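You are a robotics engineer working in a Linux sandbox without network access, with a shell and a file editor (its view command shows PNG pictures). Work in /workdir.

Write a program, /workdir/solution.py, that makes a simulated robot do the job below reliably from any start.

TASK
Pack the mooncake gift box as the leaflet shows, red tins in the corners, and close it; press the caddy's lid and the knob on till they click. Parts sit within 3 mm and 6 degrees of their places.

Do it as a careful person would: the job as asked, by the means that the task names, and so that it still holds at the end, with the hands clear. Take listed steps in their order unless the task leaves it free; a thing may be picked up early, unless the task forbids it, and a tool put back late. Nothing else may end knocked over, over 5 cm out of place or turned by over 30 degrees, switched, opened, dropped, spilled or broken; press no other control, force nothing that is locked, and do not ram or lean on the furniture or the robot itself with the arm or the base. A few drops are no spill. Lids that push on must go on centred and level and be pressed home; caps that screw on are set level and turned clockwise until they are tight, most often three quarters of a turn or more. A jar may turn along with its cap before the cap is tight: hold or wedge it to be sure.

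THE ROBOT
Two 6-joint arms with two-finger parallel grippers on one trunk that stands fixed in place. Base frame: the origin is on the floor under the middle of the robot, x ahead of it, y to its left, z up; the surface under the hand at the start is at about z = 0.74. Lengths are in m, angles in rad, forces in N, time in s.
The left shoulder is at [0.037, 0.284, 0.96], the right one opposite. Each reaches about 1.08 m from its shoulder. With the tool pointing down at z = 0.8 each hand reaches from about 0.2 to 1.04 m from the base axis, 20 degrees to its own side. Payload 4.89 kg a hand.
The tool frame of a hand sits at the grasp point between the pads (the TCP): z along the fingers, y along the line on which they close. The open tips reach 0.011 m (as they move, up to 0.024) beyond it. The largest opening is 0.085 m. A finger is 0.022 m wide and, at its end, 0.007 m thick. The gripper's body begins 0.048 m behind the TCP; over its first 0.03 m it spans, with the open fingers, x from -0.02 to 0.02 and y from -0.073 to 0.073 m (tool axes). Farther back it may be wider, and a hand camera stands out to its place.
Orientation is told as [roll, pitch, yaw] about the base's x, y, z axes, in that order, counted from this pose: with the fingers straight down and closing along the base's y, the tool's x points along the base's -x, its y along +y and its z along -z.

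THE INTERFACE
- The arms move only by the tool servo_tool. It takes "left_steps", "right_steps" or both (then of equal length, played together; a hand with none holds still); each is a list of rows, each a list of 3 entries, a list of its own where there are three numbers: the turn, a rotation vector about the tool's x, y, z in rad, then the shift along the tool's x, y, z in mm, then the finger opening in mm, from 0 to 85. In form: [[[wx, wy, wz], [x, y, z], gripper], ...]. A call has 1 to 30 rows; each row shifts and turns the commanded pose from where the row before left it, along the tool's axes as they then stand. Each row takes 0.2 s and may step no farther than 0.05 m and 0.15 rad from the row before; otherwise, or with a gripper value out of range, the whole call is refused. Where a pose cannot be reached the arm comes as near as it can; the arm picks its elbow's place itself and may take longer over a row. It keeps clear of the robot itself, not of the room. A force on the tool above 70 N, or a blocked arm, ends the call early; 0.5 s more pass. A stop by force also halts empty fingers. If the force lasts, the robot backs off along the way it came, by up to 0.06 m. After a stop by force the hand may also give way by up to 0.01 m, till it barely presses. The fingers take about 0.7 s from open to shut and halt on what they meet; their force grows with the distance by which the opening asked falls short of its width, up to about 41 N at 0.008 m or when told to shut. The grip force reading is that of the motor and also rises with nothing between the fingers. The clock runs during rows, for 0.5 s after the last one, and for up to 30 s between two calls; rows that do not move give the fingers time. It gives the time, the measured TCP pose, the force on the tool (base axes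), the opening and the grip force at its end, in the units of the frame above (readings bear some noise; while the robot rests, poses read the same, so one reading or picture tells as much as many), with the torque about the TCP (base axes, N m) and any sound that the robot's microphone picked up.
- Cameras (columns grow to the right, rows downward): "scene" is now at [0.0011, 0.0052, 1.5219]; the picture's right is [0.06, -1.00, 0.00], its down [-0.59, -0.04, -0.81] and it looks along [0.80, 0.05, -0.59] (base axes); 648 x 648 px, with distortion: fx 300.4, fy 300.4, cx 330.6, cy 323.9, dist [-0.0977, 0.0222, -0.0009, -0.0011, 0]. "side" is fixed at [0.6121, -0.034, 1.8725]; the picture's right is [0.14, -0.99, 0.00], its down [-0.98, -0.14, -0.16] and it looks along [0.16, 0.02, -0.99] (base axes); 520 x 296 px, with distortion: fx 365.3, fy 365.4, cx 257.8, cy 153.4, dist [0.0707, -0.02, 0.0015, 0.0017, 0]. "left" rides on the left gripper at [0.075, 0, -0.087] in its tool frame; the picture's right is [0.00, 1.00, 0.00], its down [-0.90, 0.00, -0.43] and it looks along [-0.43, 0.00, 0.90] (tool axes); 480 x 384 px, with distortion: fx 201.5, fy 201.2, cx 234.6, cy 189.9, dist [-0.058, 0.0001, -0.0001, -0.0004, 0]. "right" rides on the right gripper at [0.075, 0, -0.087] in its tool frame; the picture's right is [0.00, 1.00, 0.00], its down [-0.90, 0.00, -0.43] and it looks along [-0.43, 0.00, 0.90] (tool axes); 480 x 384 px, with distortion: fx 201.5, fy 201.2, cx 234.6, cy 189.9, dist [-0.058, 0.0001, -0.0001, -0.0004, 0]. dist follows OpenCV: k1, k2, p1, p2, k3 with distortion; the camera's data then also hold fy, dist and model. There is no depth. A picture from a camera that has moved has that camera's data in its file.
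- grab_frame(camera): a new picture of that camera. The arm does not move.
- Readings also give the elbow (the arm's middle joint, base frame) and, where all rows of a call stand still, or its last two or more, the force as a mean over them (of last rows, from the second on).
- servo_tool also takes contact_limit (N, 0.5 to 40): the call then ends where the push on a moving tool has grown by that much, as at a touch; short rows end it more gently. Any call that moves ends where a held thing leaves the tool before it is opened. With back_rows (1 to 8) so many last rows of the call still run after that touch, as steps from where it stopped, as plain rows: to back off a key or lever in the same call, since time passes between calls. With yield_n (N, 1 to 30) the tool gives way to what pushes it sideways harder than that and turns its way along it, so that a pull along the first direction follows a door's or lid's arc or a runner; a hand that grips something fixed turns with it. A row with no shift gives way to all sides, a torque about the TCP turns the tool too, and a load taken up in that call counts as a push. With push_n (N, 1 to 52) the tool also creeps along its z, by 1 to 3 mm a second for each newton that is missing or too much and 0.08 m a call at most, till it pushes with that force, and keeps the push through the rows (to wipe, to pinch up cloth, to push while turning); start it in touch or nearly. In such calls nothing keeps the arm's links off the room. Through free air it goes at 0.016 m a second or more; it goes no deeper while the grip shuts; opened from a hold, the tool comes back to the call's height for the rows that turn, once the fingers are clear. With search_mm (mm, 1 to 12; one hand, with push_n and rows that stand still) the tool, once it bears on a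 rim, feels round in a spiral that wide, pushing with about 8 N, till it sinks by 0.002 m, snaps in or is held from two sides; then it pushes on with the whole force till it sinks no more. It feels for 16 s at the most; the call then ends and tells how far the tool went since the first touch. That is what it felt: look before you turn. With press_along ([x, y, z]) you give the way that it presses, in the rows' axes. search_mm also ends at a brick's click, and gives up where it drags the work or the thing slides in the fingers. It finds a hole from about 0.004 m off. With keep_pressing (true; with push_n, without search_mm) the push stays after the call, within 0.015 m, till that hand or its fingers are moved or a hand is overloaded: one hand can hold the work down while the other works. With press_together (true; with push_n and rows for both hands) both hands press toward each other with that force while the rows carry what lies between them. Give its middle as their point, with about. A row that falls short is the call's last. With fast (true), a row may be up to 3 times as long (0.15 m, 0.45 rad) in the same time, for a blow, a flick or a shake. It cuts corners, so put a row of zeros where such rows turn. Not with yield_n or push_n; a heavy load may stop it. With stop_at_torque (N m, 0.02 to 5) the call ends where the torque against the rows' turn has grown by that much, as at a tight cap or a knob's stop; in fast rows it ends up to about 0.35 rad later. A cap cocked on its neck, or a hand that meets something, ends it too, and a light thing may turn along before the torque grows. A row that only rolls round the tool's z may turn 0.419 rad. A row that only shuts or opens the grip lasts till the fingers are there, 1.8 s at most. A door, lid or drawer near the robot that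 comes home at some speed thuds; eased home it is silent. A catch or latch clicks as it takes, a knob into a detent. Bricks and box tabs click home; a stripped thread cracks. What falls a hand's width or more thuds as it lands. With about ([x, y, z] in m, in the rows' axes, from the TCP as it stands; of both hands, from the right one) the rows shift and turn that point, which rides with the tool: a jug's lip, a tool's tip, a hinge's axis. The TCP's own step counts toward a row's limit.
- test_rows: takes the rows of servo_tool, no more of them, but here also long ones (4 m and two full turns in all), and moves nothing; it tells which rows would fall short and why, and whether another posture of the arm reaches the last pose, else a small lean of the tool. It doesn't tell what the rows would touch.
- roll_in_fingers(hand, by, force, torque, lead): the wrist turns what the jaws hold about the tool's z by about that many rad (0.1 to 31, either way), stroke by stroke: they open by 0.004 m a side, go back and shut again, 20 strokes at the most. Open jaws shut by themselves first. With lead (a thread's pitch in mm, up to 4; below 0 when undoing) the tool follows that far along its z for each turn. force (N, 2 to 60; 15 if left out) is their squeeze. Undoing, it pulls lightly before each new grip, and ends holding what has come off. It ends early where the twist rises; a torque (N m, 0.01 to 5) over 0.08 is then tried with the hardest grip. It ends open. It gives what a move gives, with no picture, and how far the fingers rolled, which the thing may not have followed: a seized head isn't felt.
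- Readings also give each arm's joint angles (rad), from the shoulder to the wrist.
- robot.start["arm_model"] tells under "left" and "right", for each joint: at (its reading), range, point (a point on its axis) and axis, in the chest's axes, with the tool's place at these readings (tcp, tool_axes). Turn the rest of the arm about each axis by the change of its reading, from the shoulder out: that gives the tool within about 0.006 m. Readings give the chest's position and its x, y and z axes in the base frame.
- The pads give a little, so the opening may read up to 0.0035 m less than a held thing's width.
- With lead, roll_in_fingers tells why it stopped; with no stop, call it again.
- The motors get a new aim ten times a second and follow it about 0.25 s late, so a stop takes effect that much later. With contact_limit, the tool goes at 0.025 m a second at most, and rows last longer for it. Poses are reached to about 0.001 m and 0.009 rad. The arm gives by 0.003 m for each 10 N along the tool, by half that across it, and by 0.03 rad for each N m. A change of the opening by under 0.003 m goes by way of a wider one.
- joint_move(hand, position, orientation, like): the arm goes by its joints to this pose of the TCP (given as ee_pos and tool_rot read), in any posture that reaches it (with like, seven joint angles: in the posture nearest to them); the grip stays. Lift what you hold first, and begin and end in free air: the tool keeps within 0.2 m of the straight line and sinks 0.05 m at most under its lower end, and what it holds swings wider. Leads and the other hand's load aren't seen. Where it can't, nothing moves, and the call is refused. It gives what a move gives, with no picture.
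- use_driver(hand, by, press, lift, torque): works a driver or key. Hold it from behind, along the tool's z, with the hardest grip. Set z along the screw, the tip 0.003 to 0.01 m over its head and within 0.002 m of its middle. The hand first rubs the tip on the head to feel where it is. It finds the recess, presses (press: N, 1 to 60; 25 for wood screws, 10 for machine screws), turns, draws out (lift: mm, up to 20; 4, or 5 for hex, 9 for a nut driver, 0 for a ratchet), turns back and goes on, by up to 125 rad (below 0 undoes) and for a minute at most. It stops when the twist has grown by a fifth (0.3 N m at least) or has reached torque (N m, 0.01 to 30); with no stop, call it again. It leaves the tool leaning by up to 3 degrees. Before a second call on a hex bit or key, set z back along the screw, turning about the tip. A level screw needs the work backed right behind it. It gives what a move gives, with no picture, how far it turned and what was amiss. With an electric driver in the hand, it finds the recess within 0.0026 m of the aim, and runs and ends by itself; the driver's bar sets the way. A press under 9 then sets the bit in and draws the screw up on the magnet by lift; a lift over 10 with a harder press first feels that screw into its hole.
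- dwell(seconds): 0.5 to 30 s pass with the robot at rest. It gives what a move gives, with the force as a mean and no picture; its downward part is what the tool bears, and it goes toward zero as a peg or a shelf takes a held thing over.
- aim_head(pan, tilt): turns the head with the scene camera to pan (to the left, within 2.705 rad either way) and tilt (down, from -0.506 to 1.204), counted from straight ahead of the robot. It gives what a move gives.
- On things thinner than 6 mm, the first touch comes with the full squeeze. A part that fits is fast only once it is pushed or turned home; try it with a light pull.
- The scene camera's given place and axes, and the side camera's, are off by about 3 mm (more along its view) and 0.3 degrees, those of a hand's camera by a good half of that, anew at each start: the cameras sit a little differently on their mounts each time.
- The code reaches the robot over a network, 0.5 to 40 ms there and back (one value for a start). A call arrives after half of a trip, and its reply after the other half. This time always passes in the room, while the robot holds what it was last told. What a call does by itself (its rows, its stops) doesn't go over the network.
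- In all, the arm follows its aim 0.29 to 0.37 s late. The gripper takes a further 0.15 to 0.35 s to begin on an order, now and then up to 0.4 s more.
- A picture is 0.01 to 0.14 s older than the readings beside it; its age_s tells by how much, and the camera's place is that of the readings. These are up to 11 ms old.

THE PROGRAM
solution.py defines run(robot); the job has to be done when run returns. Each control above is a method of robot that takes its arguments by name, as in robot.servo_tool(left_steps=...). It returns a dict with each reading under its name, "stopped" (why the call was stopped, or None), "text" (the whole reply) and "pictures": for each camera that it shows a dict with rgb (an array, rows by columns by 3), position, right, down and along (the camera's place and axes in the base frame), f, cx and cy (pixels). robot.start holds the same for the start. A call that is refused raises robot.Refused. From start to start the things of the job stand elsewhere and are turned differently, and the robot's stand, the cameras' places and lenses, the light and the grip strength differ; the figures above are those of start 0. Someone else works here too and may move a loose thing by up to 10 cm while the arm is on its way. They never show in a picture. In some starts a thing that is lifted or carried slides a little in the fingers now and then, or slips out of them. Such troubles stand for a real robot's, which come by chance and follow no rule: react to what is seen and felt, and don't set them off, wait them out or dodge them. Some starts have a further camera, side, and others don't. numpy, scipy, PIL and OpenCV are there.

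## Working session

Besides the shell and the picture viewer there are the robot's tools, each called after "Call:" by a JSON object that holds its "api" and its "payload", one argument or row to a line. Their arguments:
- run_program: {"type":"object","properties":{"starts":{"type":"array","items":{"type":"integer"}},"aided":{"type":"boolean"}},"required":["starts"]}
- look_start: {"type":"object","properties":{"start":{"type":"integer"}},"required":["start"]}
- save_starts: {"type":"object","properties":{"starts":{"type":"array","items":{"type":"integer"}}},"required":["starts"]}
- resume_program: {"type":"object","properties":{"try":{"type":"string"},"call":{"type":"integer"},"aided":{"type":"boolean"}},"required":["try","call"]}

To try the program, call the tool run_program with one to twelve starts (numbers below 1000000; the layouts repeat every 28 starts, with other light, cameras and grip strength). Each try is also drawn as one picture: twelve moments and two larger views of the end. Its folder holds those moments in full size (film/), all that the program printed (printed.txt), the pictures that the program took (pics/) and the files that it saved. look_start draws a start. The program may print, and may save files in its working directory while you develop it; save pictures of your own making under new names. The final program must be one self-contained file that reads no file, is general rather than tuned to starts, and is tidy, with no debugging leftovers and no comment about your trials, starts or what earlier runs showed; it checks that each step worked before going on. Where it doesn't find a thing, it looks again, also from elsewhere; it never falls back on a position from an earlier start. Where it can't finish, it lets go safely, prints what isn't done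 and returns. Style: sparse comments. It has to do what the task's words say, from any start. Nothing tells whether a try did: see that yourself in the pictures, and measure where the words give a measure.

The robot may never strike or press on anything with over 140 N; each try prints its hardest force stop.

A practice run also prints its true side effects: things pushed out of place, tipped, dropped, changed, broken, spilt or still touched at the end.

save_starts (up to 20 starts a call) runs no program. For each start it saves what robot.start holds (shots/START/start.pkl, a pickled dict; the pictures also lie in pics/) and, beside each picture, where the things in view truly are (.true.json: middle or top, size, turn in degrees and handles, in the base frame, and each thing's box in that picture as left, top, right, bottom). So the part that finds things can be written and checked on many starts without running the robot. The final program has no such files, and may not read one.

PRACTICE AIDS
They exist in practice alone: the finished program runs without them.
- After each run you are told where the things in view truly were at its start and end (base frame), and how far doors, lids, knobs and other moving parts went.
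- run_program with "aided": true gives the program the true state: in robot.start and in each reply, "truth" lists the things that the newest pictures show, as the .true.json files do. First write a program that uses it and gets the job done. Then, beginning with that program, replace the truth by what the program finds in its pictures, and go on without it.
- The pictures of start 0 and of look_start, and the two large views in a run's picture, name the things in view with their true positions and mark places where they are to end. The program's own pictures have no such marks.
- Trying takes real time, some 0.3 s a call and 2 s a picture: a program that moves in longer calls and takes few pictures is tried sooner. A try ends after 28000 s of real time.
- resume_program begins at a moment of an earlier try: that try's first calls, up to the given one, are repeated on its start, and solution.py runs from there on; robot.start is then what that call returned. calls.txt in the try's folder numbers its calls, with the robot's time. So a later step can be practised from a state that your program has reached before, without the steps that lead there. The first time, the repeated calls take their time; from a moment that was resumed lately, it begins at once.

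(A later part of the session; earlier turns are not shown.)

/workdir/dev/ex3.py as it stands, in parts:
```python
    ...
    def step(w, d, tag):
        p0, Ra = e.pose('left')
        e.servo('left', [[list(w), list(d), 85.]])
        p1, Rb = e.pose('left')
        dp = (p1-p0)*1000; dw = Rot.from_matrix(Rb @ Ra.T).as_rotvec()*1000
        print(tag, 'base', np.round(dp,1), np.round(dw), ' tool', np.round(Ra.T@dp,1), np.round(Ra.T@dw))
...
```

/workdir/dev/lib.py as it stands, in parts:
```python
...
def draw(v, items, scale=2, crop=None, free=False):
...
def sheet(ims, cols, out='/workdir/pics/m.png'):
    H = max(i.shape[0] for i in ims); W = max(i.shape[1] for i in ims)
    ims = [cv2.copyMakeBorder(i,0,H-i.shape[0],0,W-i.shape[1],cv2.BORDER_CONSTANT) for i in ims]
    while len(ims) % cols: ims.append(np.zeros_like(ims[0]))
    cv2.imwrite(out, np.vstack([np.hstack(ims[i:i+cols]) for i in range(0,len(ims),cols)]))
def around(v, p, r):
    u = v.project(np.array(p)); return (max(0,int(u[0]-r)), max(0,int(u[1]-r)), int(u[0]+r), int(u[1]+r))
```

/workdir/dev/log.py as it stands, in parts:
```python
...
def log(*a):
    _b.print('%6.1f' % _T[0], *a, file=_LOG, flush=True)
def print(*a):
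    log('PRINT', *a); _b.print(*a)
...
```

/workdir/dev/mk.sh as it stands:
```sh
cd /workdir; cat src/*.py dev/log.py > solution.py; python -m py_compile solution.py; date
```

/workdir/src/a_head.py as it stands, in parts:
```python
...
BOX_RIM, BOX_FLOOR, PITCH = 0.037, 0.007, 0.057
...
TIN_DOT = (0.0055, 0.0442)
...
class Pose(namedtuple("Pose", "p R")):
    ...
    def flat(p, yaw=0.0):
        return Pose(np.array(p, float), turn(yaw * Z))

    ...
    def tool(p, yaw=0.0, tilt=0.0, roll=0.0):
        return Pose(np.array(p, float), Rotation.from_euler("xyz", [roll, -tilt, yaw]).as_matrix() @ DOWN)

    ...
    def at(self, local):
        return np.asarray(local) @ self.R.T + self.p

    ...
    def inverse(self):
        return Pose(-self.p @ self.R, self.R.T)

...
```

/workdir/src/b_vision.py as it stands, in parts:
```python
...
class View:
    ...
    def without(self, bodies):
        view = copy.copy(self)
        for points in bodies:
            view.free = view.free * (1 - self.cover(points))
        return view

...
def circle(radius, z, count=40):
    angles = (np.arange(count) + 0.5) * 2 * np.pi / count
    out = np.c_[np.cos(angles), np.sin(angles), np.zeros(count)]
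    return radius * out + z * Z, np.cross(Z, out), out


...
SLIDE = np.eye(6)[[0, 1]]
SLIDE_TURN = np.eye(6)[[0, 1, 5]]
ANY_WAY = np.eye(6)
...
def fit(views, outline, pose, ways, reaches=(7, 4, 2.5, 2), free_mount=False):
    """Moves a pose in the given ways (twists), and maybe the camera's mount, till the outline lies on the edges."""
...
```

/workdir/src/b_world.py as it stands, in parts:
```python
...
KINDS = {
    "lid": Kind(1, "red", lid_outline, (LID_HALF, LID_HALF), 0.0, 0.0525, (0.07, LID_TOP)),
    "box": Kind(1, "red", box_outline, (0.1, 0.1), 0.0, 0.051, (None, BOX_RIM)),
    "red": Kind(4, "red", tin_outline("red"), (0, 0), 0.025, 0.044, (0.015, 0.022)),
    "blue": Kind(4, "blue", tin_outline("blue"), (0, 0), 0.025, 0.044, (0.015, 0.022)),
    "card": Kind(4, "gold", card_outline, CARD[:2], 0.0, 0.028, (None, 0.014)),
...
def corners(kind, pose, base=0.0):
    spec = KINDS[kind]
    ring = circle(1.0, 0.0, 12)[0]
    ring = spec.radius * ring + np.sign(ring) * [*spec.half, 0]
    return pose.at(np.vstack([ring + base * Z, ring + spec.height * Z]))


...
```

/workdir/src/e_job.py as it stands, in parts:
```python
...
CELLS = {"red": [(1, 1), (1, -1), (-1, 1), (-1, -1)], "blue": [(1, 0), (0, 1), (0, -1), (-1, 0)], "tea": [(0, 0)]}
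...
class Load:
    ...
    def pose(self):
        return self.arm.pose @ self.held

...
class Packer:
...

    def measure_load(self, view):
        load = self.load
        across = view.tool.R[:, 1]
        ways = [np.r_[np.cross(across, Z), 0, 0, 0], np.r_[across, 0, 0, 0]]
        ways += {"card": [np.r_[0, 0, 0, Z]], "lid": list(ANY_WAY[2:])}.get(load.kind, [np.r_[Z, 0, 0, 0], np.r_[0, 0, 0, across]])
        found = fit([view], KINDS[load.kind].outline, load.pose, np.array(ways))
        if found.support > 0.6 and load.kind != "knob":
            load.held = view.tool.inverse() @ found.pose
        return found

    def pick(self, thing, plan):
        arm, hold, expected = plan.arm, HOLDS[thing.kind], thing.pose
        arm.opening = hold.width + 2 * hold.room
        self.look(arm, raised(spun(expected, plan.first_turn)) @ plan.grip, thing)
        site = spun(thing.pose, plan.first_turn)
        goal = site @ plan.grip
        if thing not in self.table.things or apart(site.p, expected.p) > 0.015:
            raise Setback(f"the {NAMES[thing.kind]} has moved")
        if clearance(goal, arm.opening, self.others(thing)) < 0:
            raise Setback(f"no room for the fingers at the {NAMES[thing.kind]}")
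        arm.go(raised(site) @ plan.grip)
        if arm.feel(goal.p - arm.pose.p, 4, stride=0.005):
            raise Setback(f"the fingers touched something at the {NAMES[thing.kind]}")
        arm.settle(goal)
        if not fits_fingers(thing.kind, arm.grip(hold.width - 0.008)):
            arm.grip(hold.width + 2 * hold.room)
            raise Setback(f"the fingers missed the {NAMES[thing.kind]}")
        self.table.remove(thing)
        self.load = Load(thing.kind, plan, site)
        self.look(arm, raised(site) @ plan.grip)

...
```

View /workdir/runs/017_start6/film.png

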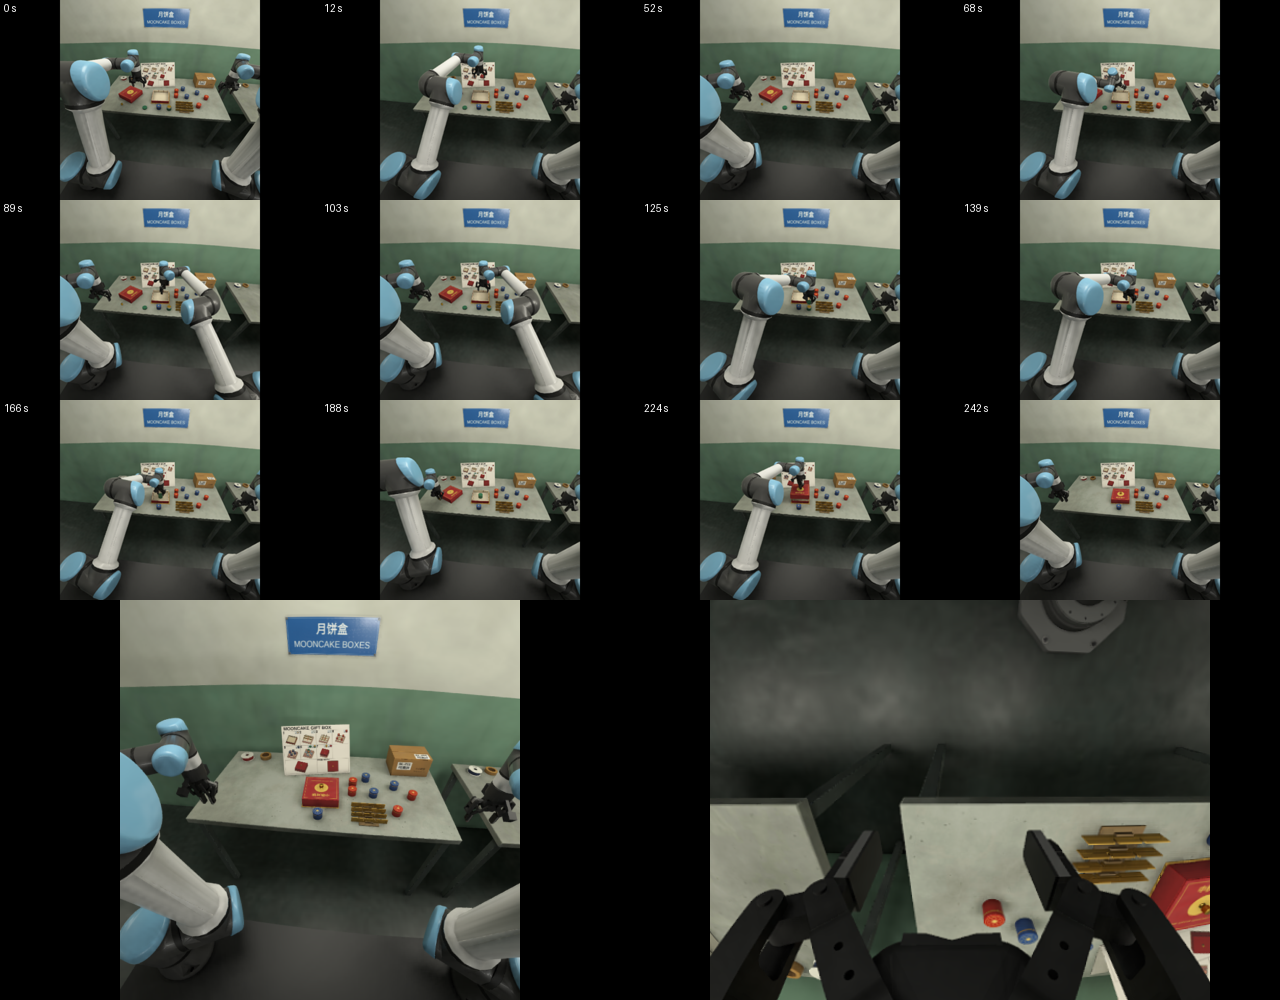

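```bash
cd /workdir && python - <<'E'
import re
s=open('src/e_job.py').read()
old=s[s.index('    def measure_load'):s.index('    def pick(')]
new='''    def measure_load(self, view):
        load, across = self.load, view.tool.R[:, 1]
        outline, slides = KINDS[load.kind].outline, np.eye(6)[:3]
        ways = {"card": SLIDE_TURN, "lid": ANY_WAY}.get(load.kind, slides)
        found = fit([view], outline, load.pose, ways)
        if ways is slides and (found.support < 0.85 or np.linalg.norm(found.pose.p - load.pose.p) > 0.002):
            found = fit([view], outline, load.pose, np.vstack([slides, np.r_[0, 0, 0, across]]))
        if found.support > 0.6 and load.kind != "knob":
            load.held = view.tool.inverse() @ found.pose
        return found

'''
s=s.replace(old,new)
open('src/e_job.py','w').write(s)
E
cat > dev/sum.py <<'E'
import sys, re, glob, ast
for d in sorted(sum([glob.glob('/workdir/runs/%s*' % a) for a in sys.argv[1:]], [])):
    print('==', d.split('/')[-1]); step = ''; n = 0; shown = False
    for l in open(d + '/log.txt'):
        l = l.rstrip(); t, r = l[:6].strip(), l[6:].strip(); show = False
        if r.startswith('STEP'): step = r[5:]; n += 1; shown = False; continue
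        if r.startswith('pick'): step = step.split(' | ')[0] + ' | ' + r[5:r.index('cost')]; continue
        v = [ast.literal_eval(x) for x in re.findall(r'\[[-0-9., ]+\]', r) if ',' in x]
        if r.startswith('inhand'):
            sup = float(re.search(r'sup (\S+)', r).group(1))
            show = sup < 0.8 or (' knob ' not in r and (max(map(abs, v[0])) > 1.7 or max(map(abs, v[1])) > 25))
        elif r.startswith('see'): show = 'LOST' in r or max(map(abs, v[1])) > 4
        elif r.startswith('!!'): show = 'as much as was asked' not in r or 'snap' not in r; r = r[:90] + ' .. ' + r[r.rindex('['  , 0, r.rindex(' at ')):] if len(r) > 150 else r
        elif r.startswith('rock'): show = 'False' in r
        elif r.startswith('seated'): show = abs(v[0][2]) > 1.2
        elif r.startswith('lower'): show = max(map(abs, v[0])) > 1.8 or (abs(float(r.split()[2])) > 2.5 and 'knob' not in step)
        elif r.startswith('check'): show = 'BAD' in r
        elif r.startswith('survey'): show = n > 0; r = r[:14]
        elif r.split()[0] in ('feel', 'grip', 'order'): pass
        else: show = True
        if show:
            if not shown: print(' #%d' % n, step); shown = True
            print('   ', t, r[:170])
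E
sh dev/mk.sh
```

```text
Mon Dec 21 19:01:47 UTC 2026
```

Call:
{"api": "run_program", "payload": {
  "starts": [0,1,5,6,7,9]
}}

```text
start 0: the program ran to its end; ended at 723 s after 411 calls; force stops 0; side effects: none; picture: runs/018_start0/film.png
truly, at the start (base frame, m): 
truly, at the end (base frame, m): mooncake box base middle [0.874, 0.132, 0.758], turned 94.0 degrees; slotted card divider middle [0.872, 0.16, 0.761], turned 4.0 degrees; slotted card divider middle [0.876, 0.103, 0.761], turned 4.0 degrees; slotted card divider middle [0.902, 0.134, 0.761], turned -86.0 degrees; slotted card divider middle [0.845, 0.129, 0.761], turned -86.0 degrees; lotus mooncake tin middle [0.933, 0.08, 0.769], turned -106.0 degrees; lotus mooncake tin middle [0.812, 0.184, 0.769], turned 17.0 degrees; lotus mooncake tin middle [0.925, 0.193, 0.769], turned 126.0 degrees; lotus mooncake tin middle [0.82, 0.07, 0.769], turned -153.0 degrees; bean mooncake tin middle [0.93, 0.136, 0.769], turned -103.0 degrees; bean mooncake tin middle [0.814, 0.127, 0.769], turned -125.0 degrees; bean mooncake tin middle [0.868, 0.188, 0.769], turned 86.0 degrees; bean mooncake tin middle [0.875, 0.073, 0.769], turned -65.0 degrees; tea caddy middle [0.872, 0.132, 0.767], turned -141.0 degrees; mooncake box lid middle [0.873, 0.132, 0.775], turned 4.0 degrees; tea caddy lid middle [0.872, 0.132, 0.785], turned 118.0 degrees
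Trying again: the fingers missed the red tin.
Trying again: the red tin has moved.
Trying again: the blue tin slipped out of the fingers.
The box is packed and closed.

start 1: the program ran to its end; ended at 694 s after 403 calls; force stops 0; side effects: none; picture: runs/018_start1/film.png
truly, at the start (base frame, m): 
truly, at the end (base frame, m): mooncake box base middle [0.828, 0.052, 0.758], turned -90.0 degrees; slotted card divider middle [0.828, 0.081, 0.761], turned 0.0 degrees; slotted card divider middle [0.827, 0.023, 0.761], turned 180.0 degrees; slotted card divider middle [0.856, 0.052, 0.761], turned -90.0 degrees; slotted card divider middle [0.798, 0.053, 0.761], turned -90.0 degrees; lotus mooncake tin middle [0.884, 0.109, 0.769], turned -80.0 degrees; lotus mooncake tin middle [0.77, -0.004, 0.769], turned -58.0 degrees; lotus mooncake tin middle [0.769, 0.11, 0.769], turned -165.0 degrees; lotus mooncake tin middle [0.883, -0.005, 0.769], turned -33.0 degrees; bean mooncake tin middle [0.882, 0.05, 0.769], turned -178.0 degrees; bean mooncake tin middle [0.824, 0.108, 0.769], turned 111.0 degrees; bean mooncake tin middle [0.771, 0.052, 0.769], turned -74.0 degrees; bean mooncake tin middle [0.827, -0.005, 0.769], turned -64.0 degrees; tea caddy middle [0.827, 0.054, 0.767], turned 65.0 degrees; mooncake box lid middle [0.829, 0.051, 0.775], turned -90.0 degrees; tea caddy lid middle [0.827, 0.054, 0.785], turned 36.0 degrees
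The box is packed and closed.

start 5: the program ran to its end; ended at 768 s after 422 calls; force stops 0; side effects: none; picture: runs/018_start5/film.png
truly, at the start (base frame, m): 
truly, at the end (base frame, m): mooncake box base middle [0.866, 0.146, 0.758], turned 7.0 degrees; slotted card divider middle [0.863, 0.175, 0.761], turned 7.0 degrees; slotted card divider middle [0.87, 0.117, 0.761], turned 7.0 degrees; slotted card divider middle [0.895, 0.15, 0.761], turned -83.0 degrees; slotted card divider middle [0.837, 0.142, 0.761], turned -83.0 degrees; lotus mooncake tin middle [0.927, 0.096, 0.769], turned 76.0 degrees; lotus mooncake tin middle [0.915, 0.209, 0.769], turned 125.0 degrees; lotus mooncake tin middle [0.802, 0.195, 0.769], turned 175.0 degrees; lotus mooncake tin middle [0.815, 0.083, 0.769], turned 133.0 degrees; bean mooncake tin middle [0.921, 0.153, 0.769], turned 6.0 degrees; bean mooncake tin middle [0.872, 0.088, 0.769], turned 124.0 degrees; bean mooncake tin middle [0.859, 0.202, 0.769], turned 26.0 degrees; bean mooncake tin middle [0.81, 0.141, 0.769], turned -19.0 degrees; tea caddy middle [0.866, 0.148, 0.767], turned 9.0 degrees; mooncake box lid middle [0.867, 0.145, 0.775], turned 7.0 degrees; tea caddy lid middle [0.866, 0.148, 0.785], turned -119.0 degrees
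Trying again: the divider slipped out of the fingers.
The box is packed and closed.

start 6: the program ran to its end; ended at 711 s after 385 calls; force stops 0; side effects: none; picture: runs/018_start6/film.png
truly, at the start (base frame, m): 
truly, at the end (base frame, m): mooncake box base middle [0.85, 0.11, 0.758], turned -88.0 degrees; slotted card divider middle [0.849, 0.139, 0.761], turned 2.0 degrees; slotted card divider middle [0.851, 0.081, 0.761], turned 2.0 degrees; slotted card divider middle [0.878, 0.111, 0.761], turned -88.0 degrees; slotted card divider middle [0.821, 0.109, 0.761], turned -88.0 degrees; lotus mooncake tin middle [0.796, 0.051, 0.769], turned 112.0 degrees; lotus mooncake tin middle [0.788, 0.165, 0.769], turned -49.0 degrees; lotus mooncake tin middle [0.905, 0.169, 0.769], turned 68.0 degrees; lotus mooncake tin middle [0.907, 0.054, 0.769], turned -87.0 degrees; bean mooncake tin middle [0.852, 0.052, 0.769], turned 24.0 degrees; bean mooncake tin middle [0.794, 0.107, 0.769], turned -41.0 degrees; bean mooncake tin middle [0.907, 0.112, 0.769], turned 69.0 degrees; bean mooncake tin middle [0.846, 0.165, 0.769], turned -158.0 degrees; tea caddy middle [0.849, 0.11, 0.767], turned -48.0 degrees; mooncake box lid middle [0.85, 0.111, 0.775], turned 92.0 degrees; tea caddy lid middle [0.849, 0.11, 0.785], turned 34.0 degrees
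Trying again: the red tin has moved.
The box is packed and closed.

start 7: the program ran to its end; ended at 669 s after 391 calls; force stops 0; side effects: none; picture: runs/018_start7/film.png
truly, at the start (base frame, m): 
truly, at the end (base frame, m): mooncake box base middle [0.828, -0.051, 0.758], turned -90.0 degrees; slotted card divider middle [0.828, -0.022, 0.761], turned -180.0 degrees; slotted card divider middle [0.828, -0.08, 0.761], turned -180.0 degrees; slotted card divider middle [0.857, -0.05, 0.761], turned -90.0 degrees; slotted card divider middle [0.799, -0.051, 0.761], turned -90.0 degrees; lotus mooncake tin middle [0.771, -0.108, 0.769], turned 129.0 degrees; lotus mooncake tin middle [0.883, 0.006, 0.769], turned 75.0 degrees; lotus mooncake tin middle [0.771, 0.005, 0.769], turned -73.0 degrees; lotus mooncake tin middle [0.885, -0.107, 0.769], turned -13.0 degrees; bean mooncake tin middle [0.828, -0.109, 0.769], turned 78.0 degrees; bean mooncake tin middle [0.772, -0.052, 0.769], turned -75.0 degrees; bean mooncake tin middle [0.827, 0.006, 0.769], turned 3.0 degrees; bean mooncake tin middle [0.883, -0.051, 0.769], turned 160.0 degrees; tea caddy middle [0.829, -0.051, 0.767], turned 39.0 degrees; mooncake box lid middle [0.829, -0.05, 0.775], turned -90.0 degrees; tea caddy lid middle [0.829, -0.051, 0.785], turned -76.0 degrees
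The box is packed and closed.

start 9: the program ran to its end; ended at 675 s after 392 calls; force stops 0; side effects: none; picture: runs/018_start9/film.png
truly, at the start (base frame, m): 
truly, at the end (base frame, m): mooncake box base middle [0.762, 0.043, 0.758], turned 97.0 degrees; slotted card divider middle [0.758, 0.072, 0.761], turned 7.0 degrees; slotted card divider middle [0.766, 0.014, 0.761], turned -173.0 degrees; slotted card divider middle [0.791, 0.046, 0.761], turned -83.0 degrees; slotted card divider middle [0.734, 0.039, 0.761], turned -83.0 degrees; lotus mooncake tin middle [0.698, 0.09, 0.769], turned 40.0 degrees; lotus mooncake tin middle [0.824, -0.005, 0.769], turned 176.0 degrees; lotus mooncake tin middle [0.811, 0.108, 0.769], turned -10.0 degrees; lotus mooncake tin middle [0.711, -0.02, 0.769], turned 88.0 degrees; bean mooncake tin middle [0.819, 0.052, 0.769], turned 130.0 degrees; bean mooncake tin middle [0.704, 0.036, 0.769], turned 95.0 degrees; bean mooncake tin middle [0.755, 0.098, 0.769], turned -49.0 degrees; bean mooncake tin middle [0.768, -0.014, 0.769], turned -80.0 degrees; tea caddy middle [0.761, 0.044, 0.767], turned -121.0 degrees; mooncake box lid middle [0.762, 0.043, 0.775], turned -82.0 degrees; tea caddy lid middle [0.761, 0.044, 0.785], turned 59.0 degrees
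The box is packed and closed.
```

```bash
cd /workdir; python dev/sum.py 018; cat runs/018_start0/printed.txt | cut -c1-300; ls runs/018_start0/pics | tail -5; ls runs/018_start0/film; tail -3 runs/018_start0/calls.txt | cut -c1-200
```

```text
== 018_start0
 #1 calibrate []
    27.2 survey to v008
 #8 pack ['red'] | red left tilt 0.2 
    300.3 PRINT Trying again: the fingers missed the red tin.
    305.7 see v044 red [664.9, 112.5] d [0.0, 0.0] dyaw 0.0 LOST
    305.7 GONE v044 red [664.9, 112.5]
    305.7 NEW v044 red [679.9, 45.8] 0.0
    305.7 PRINT Trying again: the red tin has moved.
 #9 pack ['red'] | red right tilt 0.3 
    358.5 inhand v050 red d [1.9, 0.1, -0.6] rot [-0.0, 5.7, 0.0] sup 1.00 seen 0.67 w 49.5
 #11 pack ['blue'] | blue left tilt 0.5 
    433.1 inhand v058 blue d [1.0, 0.0, -0.5] rot [0.1, 47.1, 0.0] sup 0.91 seen 0.77 w 49.3
 #12 pack ['blue'] | blue right tilt 0.5 
    470.1 inhand v062 blue d [2.1, 0.4, -0.5] rot [0.0, 20.4, -0.1] sup 1.00 seen 0.73 w 49.7
 #13 pack ['blue'] | blue right tilt 0.3 
    509.8 inhand v067 blue d [0.4, -0.0, -3.8] rot [-0.0, 3.1, -0.0] sup 0.98 seen 0.72 w 49.3
 #14 pack ['blue'] | blue right tilt 0.2 
    538.0 !! right stopped in row 4 (right hand): the held thing left the tool; the commanded pose is now the measured one [] at [862.3, -331.6, 855.5] w 0.0422
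    539.5 PRINT Trying again: the blue tin slipped out of the fingers.
    568.5 survey to v077
 #18 close_box [] | lid left tilt -0.0 
    723.4 PRINT The box is packed and closed.
== 018_start1
 #1 calibrate []
    26.8 survey to v008
 #3 insert_divider [] | card right tilt -0.0 
    133.4 seated [-1.4, 0.2, 2.0]
 #7 pack ['red'] | red left tilt 0.5 
    289.6 inhand v040 red d [2.0, 0.1, -0.2] rot [-0.0, 15.8, 0.0] sup 1.00 seen 0.73 w 49.5
 #12 pack ['blue'] | blue right tilt 0.2 
    479.3 lower left -1.6 off [-2.2, 0.9] rot [4.9, -1.0, -0.9]
 #14 pack ['blue'] | blue right tilt -0.0 
    538.2 inhand v069 blue d [0.8, 0.0, -7.7] rot [-0.0, 1.4, 0.0] sup 1.00 seen 0.66 w 48.7
 #17 press_on ['knob', 'lid'] | knob left tilt -0.0 
    642.2 see v080 lid [876.6, 334.7] d [1.5, 4.4] dyaw 9.1
 #18 close_box [] | lid left tilt -0.0 
    685.3 lower left 1.0 off [2.1, 2.0] rot [11.1, -2.8, 0.6]
    693.8 PRINT The box is packed and closed.
== 018_start5
 #1 calibrate []
    27.9 survey to v008
 #5 insert_divider [] | card left tilt -0.0 
    206.4 !! left stopped in row 4 (left hand): the held thing left the tool; the commanded pose is now the measured one [] at [725.7, -135.5, 850.5] w 0.0001
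    207.9 PRINT Trying again: the divider slipped out of the fingers.
    234.6 survey to v039
 #6 insert_divider [] | card left tilt -0.0 
    297.7 inhand v045 card d [0.3, -0.0, 0.0] rot [-0.0, -0.0, -1.6] sup 0.72 seen 0.39 w 2.6
    300.8 inhand v046 card d [0.5, 0.0, -0.0] rot [-0.0, -0.0, -0.4] sup 0.76 seen 0.39 w 2.6
    313.9 seated [-0.9, -0.0, 11.9]
 #7 pack ['red'] | red left tilt 0.4 
    341.5 inhand v049 red d [2.5, -0.2, -0.8] rot [-0.0, 9.7, -0.0] sup 0.90 seen 0.68 w 49.5
 #8 pack ['red'] | red left tilt 0.4 
    378.5 inhand v053 red d [2.6, 0.3, -1.0] rot [0.0, 11.2, -0.1] sup 1.00 seen 0.70 w 49.6
 #9 pack ['red'] | red right tilt 0.3 
    404.7 see v056 red [1022.9, -351.4] d [4.5, 2.0] dyaw 0.0
 #10 pack ['red'] | red right tilt 0.1 
    463.3 lower left 2.9 off [-1.2, 0.9] rot [2.0, -2.0, -3.7]
 #12 pack ['blue'] | blue right tilt 0.5 
    538.2 inhand v069 blue d [1.5, 0.6, -1.0] rot [0.2, 50.9, -0.0] sup 0.93 seen 0.72 w 49.2
    541.7 inhand v070 blue d [0.3, 0.0, 0.4] rot [-0.1, -30.8, 0.0] sup 0.81 seen 0.72 w 49.2
 #18 close_box [] | lid left tilt -0.0 
    767.5 PRINT The box is packed and closed.
== 018_start6
 #1 calibrate []
    27.0 survey to v008
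 #7 pack ['red'] | red left tilt 0.2 
    279.9 see v039 red [881.9, -65.1] d [0.0, 0.0] dyaw 0.0 LOST
    279.9 GONE v039 red [881.9, -65.1]
    279.9 NEW v039 red [827.8, -37.6] 0.0
    279.9 PRINT Trying again: the red tin has moved.
 #18 close_box [] | lid left tilt -0.0 
    711.0 PRINT The box is packed and closed.
== 018_start7
 #1 calibrate []
    25.5 survey to v008
 #9 pack ['red'] | red right tilt 0.5 
    344.3 inhand v048 red d [1.9, 0.0, -0.4] rot [0.0, -0.0, -0.0] sup 0.93 seen 0.77 w 49.5
 #16 pack ['tea'] | tea right tilt -0.0 
    593.4 lower left -0.5 off [1.9, -0.5] rot [2.0, -3.0, 2.8]
 #18 close_box [] | lid left tilt 0.1 
    669.4 PRINT The box is packed and closed.
== 018_start9
 #1 calibrate []
    26.7 survey to v008
 #8 pack ['red'] | red right tilt -0.0 
    294.8 see v043 red [669.5, -392.2] d [4.1, 3.9] dyaw 0.0
 #10 pack ['red'] | red right tilt -0.0 
    389.0 lower left 2.8 off [-0.8, 0.9] rot [4.0, 0.0, 2.2]
 #12 pack ['blue'] | blue right tilt 0.5 
    452.3 inhand v061 blue d [-0.0, 0.1, -0.6] rot [0.1, 40.0, -0.1] sup 0.91 seen 0.75 w 49.5
 #15 close_caddy [] | cap left tilt -0.0 
    542.9 see v071 cap [700.1, 358.3] d [-1.5, 6.6] dyaw 0.0
 #18 close_box [] | lid left tilt -0.0 
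    674.7 PRINT The box is packed and closed.
Trying again: the fingers missed the red tin.
Trying again: the red tin has moved.
Trying again: the blue tin slipped out of the fingers.
The box is packed and closed.
447_left.png
450_left.json
450_left.png
456_left.json
456_left.png
00_0s.png
01_44s.png
02_81s.png
03_107s.png
04_136s.png
05_176s.png
06_236s.png
07_296s.png
08_371s.png
09_459s.png
10_603s.png
11_723s.png
409 719.7 s servo_tool
410 719.7 s grab_frame
411 723.4 s servo_tool
```

```bash
cd /workdir && grep -n "see v0[6-9]" runs/018_start0/log.txt | tail -12; sed -n '/#6/,$p' /dev/null; grep -A22 "^ 28[0-9].*STEP\|^ 27[0-9].*STEP" runs/018_start5/log.txt | cut -c1-200 | head -24; cat > dev/t.py <<'E'
exec(open('/workdir/dev/lib.py').read())
ims=[]
for p in ['018_start0/v081','018_start0/v088','018_start5/v047','018_start1/v078']:
    v=load('/workdir/runs/%s.pkl'%p)
    box=[Pose(p,R) for k,p,R in v.d['things'] if k=='box'][0]
    ims.append(draw(v,[],2,(80,0,400,270)))
sheet(ims,2)
E
python dev/t.py
```

```text
162: 571.9    see v078 blue [855.7, -319.0] d [0.2, -0.0] dyaw 0.0 
167: 586.5    see v080 box [873.7, 132.0] d [-0.0, -0.0] dyaw -0.9 
171: 598.3    see v081 box [874.2, 131.7] d [0.4, -0.3] dyaw -0.9 
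174: 605.7    see v082 cap [662.9, 279.6] d [0.6, -0.3] dyaw 0.0 
179: 621.7    see v084 caddy [638.9, 194.8] d [-0.0, 1.0] dyaw 0.0 
188: 632.5    see v085 tea [639.3, 194.8] d [0.3, -0.0] dyaw 0.0 
193: 646.8    see v087 box [873.5, 131.9] d [-0.7, 0.3] dyaw 4.4 
197: 658.4    see v088 box [873.5, 131.8] d [-0.0, -0.1] dyaw 0.4 
200: 661.6    see v089 knob [670.8, 368.5] d [0.3, -1.4] dyaw 0.0 
205: 676.3    see v091 lid [878.1, 403.5] d [-0.6, 0.9] dyaw -5.6 
213: 691.5    see v092 box [873.4, 131.7] d [-0.0, -0.0] dyaw 0.4 
215: 694.2    see v093 lid [877.6, 402.9] d [-0.4, -0.6] dyaw -2.0 
 282.0 STEP insert_divider []
 282.0  pick card left tilt -0.0 cost 0.16 grip [0.0, 0.0, 36.5]
 285.1    see v044 card [761.7, -138.1] d [-0.1, 0.4] dyaw 1.2 
 290.1    feel 4 asked -68.2 went [0.6, 0.3, -68.1] False F [-0.4, 0.2, -0.5] T [0.01, 0.01, 0.0]
 294.6    grip -6.0 -> 2.6 17.9
 297.7    inhand v045 card d [0.3, -0.0, 0.0] rot [-0.0, -0.0, -1.6] sup 0.72 seen 0.39 w 2.6
 300.8    inhand v046 card d [0.5, 0.0, -0.0] rot [-0.0, -0.0, -0.4] sup 0.76 seen 0.39 w 2.6
 300.8    see v046 box [866.4, 144.7] d [0.2, -0.3] dyaw -0.2 
 312.0    rock True [-1.2, -0.2, 21.4] yaw -0.4 F [-0.1  0.3  0.4] T 0.06
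 313.9    feel 7 asked -26.0 went [0.2, -0.4, -9.5] True F [0.7, 0.1, -1.4] T [0.09, -0.04, -0.03]
 313.9    seated [-0.9, -0.0, 11.9]
 315.2    grip 18.0 -> 18.0 0.1
 318.4    see v047 box [866.5, 146.7] d [0.1, 2.0] dyaw 1.7 
 318.4 STEP pack ['red']
 318.4  pick red left tilt 0.4 cost 0.41 grip [-4.1, 0.0, 43.6]
 327.3    see v048 red [853.6, -155.0] d [-0.6, 0.4] dyaw 0.0 
 332.5    feel 4 asked -74.3 went [-0.4, -1.3, -76.3] False F [-0.1, -0.1, -0.3] T [-0.01, -0.05, 0.0]
 338.5    grip 41.6 -> 49.5 17.7
 341.5    inhand v049 red d [2.5, -0.2, -0.8] rot [-0.0, 9.7, -0.0] sup 0.90 seen 0.68 w 49.5
 344.7    inhand v050 red d [-0.4, 0.0, 0.2] rot [0.0, 0.0, 0.0] sup 0.95 seen 0.68 w 49.5
 344.7    see v050 box [866.7, 146.7] d [0.1, -0.0] dyaw 1.3 
 354.4    feel 5 asked -38.0 went [-1.1, 0.3, -37.4] False F [0.2, -0.6, 0.3] T [-0.02, 0.0, -0.01]
 354.4    lower left -0.1 off [-1.0, -0.1] rot [-2.7, -2.3, -1.8]
```

View /workdir/pics/m.png

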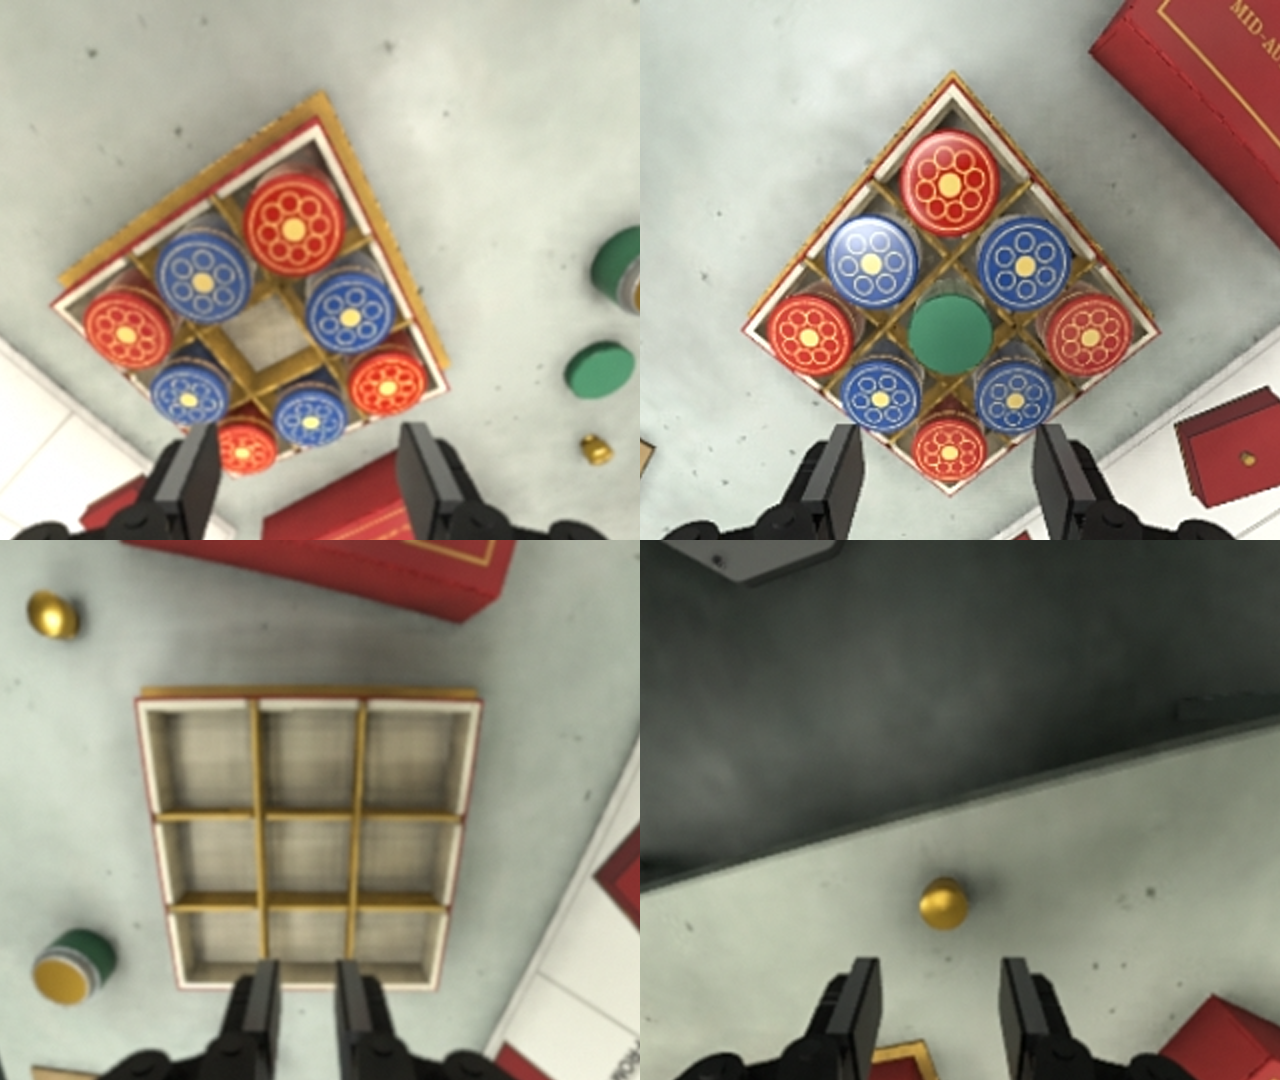

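```bash
cd /workdir && cat > dev/t.py <<'E'
exec(open('/workdir/dev/lib.py').read())
import re
def top_outline(kind):
    if kind=='tea':
        points, along, out = circle(0.0241,0.0432)
        return lambda eye:[('green',points,along,-out)]
    points, along, out = circle(*TIN_DOT, count=24)
    return lambda eye:[(kind,points,along,out)]
for run in sys.argv[1:]:
    L=open('/workdir/runs/%s/log.txt'%run).read().splitlines()
    rows=[]
    for i,l in enumerate(L):
        if ' pick ' in l: pk=l[7:].split()[1:5]
        if 'lower left' in l and pk[0] in('red','blue','tea'):
            m=re.search(r'see v(\d+) box',' '.join(L[i:i+4]))
            rows.append((pk,int(m.group(1))))
    seats=[(k,Pose.flat([a*PITCH,b*PITCH,BOX_FLOOR])) for k in CELLS for a,b in CELLS[k]]
    print(run)
    for n,(pk,vn) in enumerate(rows):
        v=load('/workdir/runs/%s/v%03d.pkl'%(run,vn))
        box=[Pose(p,R) for k,p,R in v.d['things'] if k=='box'][0]
        vb=v.without([corners(k,box@s,0.03) for k,s in seats[:n+1]])
        box=fit([vb],box_outline,box,SLIDE_TURN).pose
        o=[]
        for k,s in seats[:n+1]:
            f=fit([v],top_outline(k),box@s,SLIDE,(5,3,2))
            d=(f.pose.p-(box@s).p)*1000
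            o.append('%5.1f,%4.1f%s'%(d[0],d[1],' ' if f.support>.8 and f.seen>.8 else '?'))
        if n in(3,7,8) or 0: print('%-5s%-6s%s'%(pk[0],pk[1],pk[3]),'|'.join(o))
E
python dev/t.py 018_start0 018_start1 018_start5 018_start6 018_start7 018_start9
```

```text
018_start0
red  right 0.1  -1.0, 0.2 |  0.0, 0.0?| -0.7,-1.1 | -0.8,-0.7 
blue right 0.2  -0.9, 0.3 | -1.3, 0.7 | -0.9,-1.2 | -0.9,-0.7 | -0.4,-0.3 | -1.3,-0.4 | -2.4,-1.6 | -2.9,-0.9 
tea  left  -0.0  -1.0, 0.5 | -1.3, 0.6 | -0.7,-0.9 | -0.9,-0.9 | -0.2,-0.4 | -1.2,-0.3 | -2.5,-1.9 | -2.8,-0.9 | -1.7, 1.2?
018_start1
red  right -0.0  -0.9, 0.7 | -0.9, 0.3 | -2.4, 0.6 |  0.0, 0.8 
blue right -0.0  -0.7, 0.3 | -0.9, 0.2 | -2.1, 0.4 |  0.2, 0.7 | -1.9,-2.1 | -3.3,-0.8 |  0.2,-0.5 |  0.2,-0.6 
tea  left  -0.0  -0.9, 0.4 | -1.2, 0.2 | -2.2, 0.3 | -0.0, 0.9 | -2.1,-2.1 | -3.5,-0.8 | -0.1,-0.5 |  0.0,-0.7 | -0.9, 2.0?
018_start5
red  right 0.1  -0.9,-1.1 |  0.0, 0.0?| -1.3,-1.2 | -1.6,-1.1 
blue right 0.2  -0.9,-0.9 | -1.8,-0.9 | -1.6,-1.2 | -1.7,-1.1 | -2.3,-0.0 | -0.7,-1.1 | -0.4,-1.8 | -0.3, 0.4 
tea  left  -0.0  -0.8,-0.9 | -2.1,-1.1 | -1.2,-1.2 | -1.4,-1.0 | -2.2, 0.1 | -0.5,-1.2 | -0.4,-1.8 | -0.0, 0.4 | -0.7, 1.5 
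018_start6
red  right -0.0   0.2, 0.4 |  0.0, 0.0?| -3.1, 0.2 |  0.8,-0.4 
blue right -0.0   0.8, 0.4?| -2.2,-1.2 | -3.6, 0.1?|  0.8,-0.4 |  0.0, 0.0?| -2.0,-1.3 | -0.2,-0.9 |  0.6,-1.0 
tea  left  -0.0   0.2, 0.3 | -2.4,-1.1 | -3.0,-0.2 |  0.8,-0.4 |  0.5, 0.1 | -1.9,-1.4 | -0.4,-1.1 |  0.7,-1.2 | -1.5, 0.5 
018_start7
red  right -0.0  -1.8,-0.3 |  0.2, 0.6 | -0.6,-0.5 | -0.8,-0.1 
blue right -0.0  -1.6,-0.1 |  0.4, 0.9 | -0.5,-0.4 | -0.7,-0.0 | -2.0,-0.5 | -1.3,-0.3 | -0.1,-1.3 |  0.7,-1.0 
tea  right -0.0  -1.8,-0.3 |  0.4, 0.9 | -0.4,-0.4 | -0.8,-0.1 | -1.9,-0.7 | -1.3,-0.3 | -0.1,-1.3 |  0.8,-1.0 |  0.7,-0.2 
018_start9
red  right -0.0   0.6, 0.8 | -1.5, 0.4 | -0.3,-1.8 | -1.8,-0.1 
blue right -0.0   0.7, 1.0 | -1.4, 0.5 | -0.3,-1.9 | -1.8,-0.1 |  1.0, 1.2 |  0.4,-1.8 | -0.7,-0.7 | -1.9,-0.4 
tea  left  -0.0   0.5, 0.8 | -1.9, 0.4 | -0.3,-2.2 | -1.9,-0.2 |  1.0, 1.0 |  0.1,-2.0 | -0.9,-0.9 | -2.0,-0.8 | -1.2, 1.1 
```

```bash
cd /workdir && cat > dev/t.py <<'E'
exec(open('/workdir/dev/lib.py').read())
import re, ast
def top_outline(kind):
    points, along, out = circle(*TIN_DOT, count=24)
    return lambda eye:[(kind,points,along,out)]
R=[]
for run in sys.argv[1:]:
    L=open('/workdir/runs/%s/log.txt'%run).read().splitlines()
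    rows=[]
    for i,l in enumerate(L):
        if ' pick ' in l: pk=l[7:].split()[1:5]; d=np.zeros(3); rot=0
        if 'inhand' in l:
            v=[np.array(ast.literal_eval(x)) for x in re.findall(r'\[[-0-9., ]+\]', l)]; d=d+v[0]; rot+=v[1][1]; hv=int(re.search(r' v(\d+)',l).group(1))
        if 'lower left' in l and pk[0] in('red','blue','tea'):
            m=re.search(r'see v(\d+) box',' '.join(L[i:i+4]))
            rows.append((pk,int(m.group(1)),d,rot,np.array(ast.literal_eval(re.findall(r'\[[-0-9., ]+\]', l)[0])),hv))
    seats=[(k,Pose.flat([a*PITCH,b*PITCH,BOX_FLOOR])) for k in CELLS for a,b in CELLS[k]]
    v=load('/workdir/runs/%s/v%03d.pkl'%(run,rows[-1][1]))
    box=[Pose(p,R) for k,p,R in v.d['things'] if k=='box'][0]
    for n,(pk,vn,d,rot,off,hv) in enumerate(rows[:8]):
        k,s=seats[n]
        f=fit([v],top_outline(k),box@s,SLIDE,(5,3,2))
        h=load('/workdir/runs/%s/v%03d.pkl'%(run,hv)); part=h.tool@Pose(*h.d['load'][1:])
        e=(f.pose.p-(box@s).p)@Pose.flat([0,0,0],part.yaw).R*1000
        R.append((float(pk[3]),run[-1],pk[1][0],round(part.yaw,1),*d.round(1),round(rot),*off,*(e[:2]-off).round(1)))
print('tilt run arm yaw | d xyz, rot | off | residual')
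for r in sorted(R): print('%.1f %s %s %4.1f | %4.1f %4.1f %4.1f %4d | %4.1f %4.1f | %4.1f %4.1f'%r)
E
python dev/t.py 018_start0 018_start1 018_start5 018_start6 018_start7 018_start9
```

```text
tilt run arm yaw | d xyz, rot | off | residual
-0.0 0 l -0.2 |  0.7  0.6  0.0    0 | -0.4  0.2 | -0.7  0.0
-0.0 1 r  0.5 |  0.5 -0.3  0.2    0 |  0.4 -0.6 | -0.7  0.4
-0.0 1 r  0.5 |  0.6 -0.3  0.0    0 |  1.1  0.8 | -0.6  0.1
-0.0 1 r  0.5 |  0.9 -0.4 -0.1    0 | -1.2  1.1 | -0.6  0.4
-0.0 1 r  1.0 |  1.4  0.0 -7.2    1 |  0.3 -0.6 | -0.7  0.3
-0.0 6 l -1.0 |  0.4  0.4  0.1    0 |  0.3  0.3 | -0.4  0.5
-0.0 6 l -0.2 |  0.0  0.5  0.2    0 |  0.2  0.6 | -0.1  0.2
-0.0 6 r  0.6 |  0.4 -0.5  0.3    0 |  0.6 -0.4 |  0.2 -0.2
-0.0 6 r  1.1 |  0.5 -0.1  0.6    0 | -0.9 -0.6 |  0.6 -0.6
-0.0 7 r  0.3 |  0.6 -0.2 -0.2    0 | -0.6 -1.0 |  0.1 -0.6
-0.0 7 r  0.3 |  0.9  0.0  0.0    0 |  0.8  0.7 | -0.2 -0.3
-0.0 7 r  0.5 |  0.6  0.1  0.1    0 | -0.4  0.5 | -0.4 -0.4
-0.0 7 r  1.0 |  0.7  0.4  0.0    0 | -0.1 -1.2 | -0.5 -0.2
-0.0 9 r  0.4 |  0.6 -0.5  0.0    0 | -0.5  1.2 | -1.1  0.1
-0.0 9 r  0.6 |  0.5  0.0  0.4    0 | -1.5 -1.7 |  0.3  0.6
-0.0 9 r  0.6 |  0.5  0.2  0.3    0 | -0.8  0.9 | -0.7  0.6
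-0.0 9 r  0.6 |  0.8  0.0  0.1    0 | -0.4  0.1 | -0.8  0.1
-0.0 9 r  1.2 |  0.5 -0.6  0.4    0 | -1.2  1.4 |  0.2  0.4
-0.0 9 r  1.2 |  0.6  0.3  0.4    0 |  1.8  0.3 | -0.2 -0.7
0.1 0 r  0.6 |  0.8 -0.3 -0.4    0 | -0.2  0.3 | -1.2 -0.6
0.1 5 l -0.9 |  1.3  0.3 -0.5    0 | -1.0 -1.6 | -0.2 -0.1
0.1 5 r  0.6 |  0.5 -0.1 -0.1    0 | -1.2  0.9 | -0.5 -1.0
0.1 6 r  0.6 |  0.3  0.2  0.4    0 |  0.1 -0.1 | -0.7 -0.4
0.1 7 r  1.0 |  0.6 -0.2 -0.1    0 | -0.9  1.5 | -0.9 -0.5
0.2 0 l -0.5 |  1.0  0.0  0.0    0 | -0.6 -0.3 | -0.8  0.1
0.2 0 r  1.1 |  0.9  0.0 -0.5    0 | -0.7  1.0 | -1.5  1.1
0.2 1 r  0.5 |  0.9 -0.3 -0.1    0 | -2.2  0.9 | -1.1  0.3
0.2 1 r  0.5 |  1.1 -0.2 -0.4    0 |  0.6  0.7 | -1.5  0.2
0.2 5 r  1.2 |  0.7  0.3  0.0    0 |  0.2  0.4 |  0.2 -0.3
0.2 6 r  0.6 |  0.9  0.1  0.1    0 | -1.2  1.2 | -1.1  0.4
0.2 9 r  0.6 |  1.3  0.7  0.0    0 |  1.5  0.5 | -0.3  0.0
0.3 0 r  0.6 |  1.8  0.1 -0.6    6 |  1.1 -0.6 | -2.3  0.1
0.3 0 r  0.6 |  2.1  0.2 -4.0    3 | -1.1  0.1 | -2.1 -0.4
0.3 5 r  0.6 |  1.2 -0.4 -0.4    0 | -0.1 -1.1 | -1.3 -0.2
0.3 5 r  0.6 |  1.2  0.0 -0.5    0 | -0.6 -0.5 | -1.0  0.1
0.3 6 r  0.6 |  0.9  0.4  0.1    0 | -1.3  1.2 | -0.9 -0.6
0.3 7 r  0.5 |  0.9 -0.4 -0.3    0 | -0.3  0.3 | -1.4 -0.0
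0.4 1 r  1.0 |  1.4 -1.3  0.0    0 | -1.5  0.6 | -1.3  0.3
0.4 5 l -0.4 |  1.9  0.3 -1.2   11 | -0.4  0.1 | -1.0 -2.0
0.4 5 l -0.1 |  2.1 -0.2 -0.6   10 | -1.0 -0.1 |  0.5 -1.0
0.4 6 r  0.6 |  1.3  0.2  0.0    0 | -0.7 -0.5 | -1.4  0.6
0.4 7 r  0.5 |  1.7  0.1 -0.4    0 |  0.1 -0.3 | -1.4  0.4
0.5 0 l -1.0 |  1.0  0.0 -0.4   47 |  0.3  0.1 | -0.0 -0.6
0.5 0 r  0.6 |  2.3  0.5 -0.6   20 |  0.1 -0.5 | -1.4  0.9
0.5 1 l -0.3 |  2.1  0.1 -0.3   22 | -0.2  0.5 | -0.8 -0.2
0.5 5 r  0.7 |  1.8  0.6 -0.6   20 | -0.3 -0.2 | -0.8 -0.6
0.5 7 r  0.5 |  1.9  0.0 -0.5   10 |  1.5 -0.0 | -2.1 -0.4
0.5 9 r  0.7 |  1.4  0.3 -0.5   40 |  0.7 -1.3 | -1.5 -0.1
```

```bash
cd /workdir && grep -B1 -A3 "pick.*\(red\|blue\).*tilt \(0.5\|-0.0\)" runs/018_start7/log.txt | grep "pick\|see" | head; cat > dev/t.py <<'E'
exec(open('/workdir/dev/lib.py').read())
ims=[]
for p in ['018_start7/v048','018_start9/v061','018_start0/v062','018_start9/v044']:
    v=load('/workdir/runs/%s.pkl'%p)
    k,*h=v.d['load']; pose=v.tool@Pose(*h)
    ims.append(draw(v,[(k,pose)],4,around(v,pose.at(0.022*Z),75)))
sheet(ims,2)
E
python dev/t.py
```

```text
 290.9  pick red right tilt -0.0 cost 0.01 grip [0.0, 0.0, 41.0]
 296.8    see v043 red [940.3, -306.2] d [-0.9, -0.2] dyaw 0.0 
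 324.3  pick red right tilt 0.5 cost 0.59 grip [-5.3, 0.0, 43.7]
 330.3    see v047 red [1076.6, -353.4] d [-1.2, -1.6] dyaw 0.0 
 361.4  pick red right tilt -0.0 cost 0.01 grip [0.0, 0.0, 41.0]
 364.0    see v051 red [842.1, -216.0] d [-0.3, 0.2] dyaw 0.0 
 463.6  pick blue right tilt -0.0 cost 0.02 grip [0.0, 0.0, 41.0]
 466.9    see v063 blue [858.3, -313.5] d [-0.1, -0.2] dyaw 0.0 
 495.8  pick blue right tilt -0.0 cost 0.04 grip [0.0, 0.0, 41.0]
 499.5    see v067 blue [697.9, -450.4] d [-2.3, -0.1] dyaw 0.0 
```

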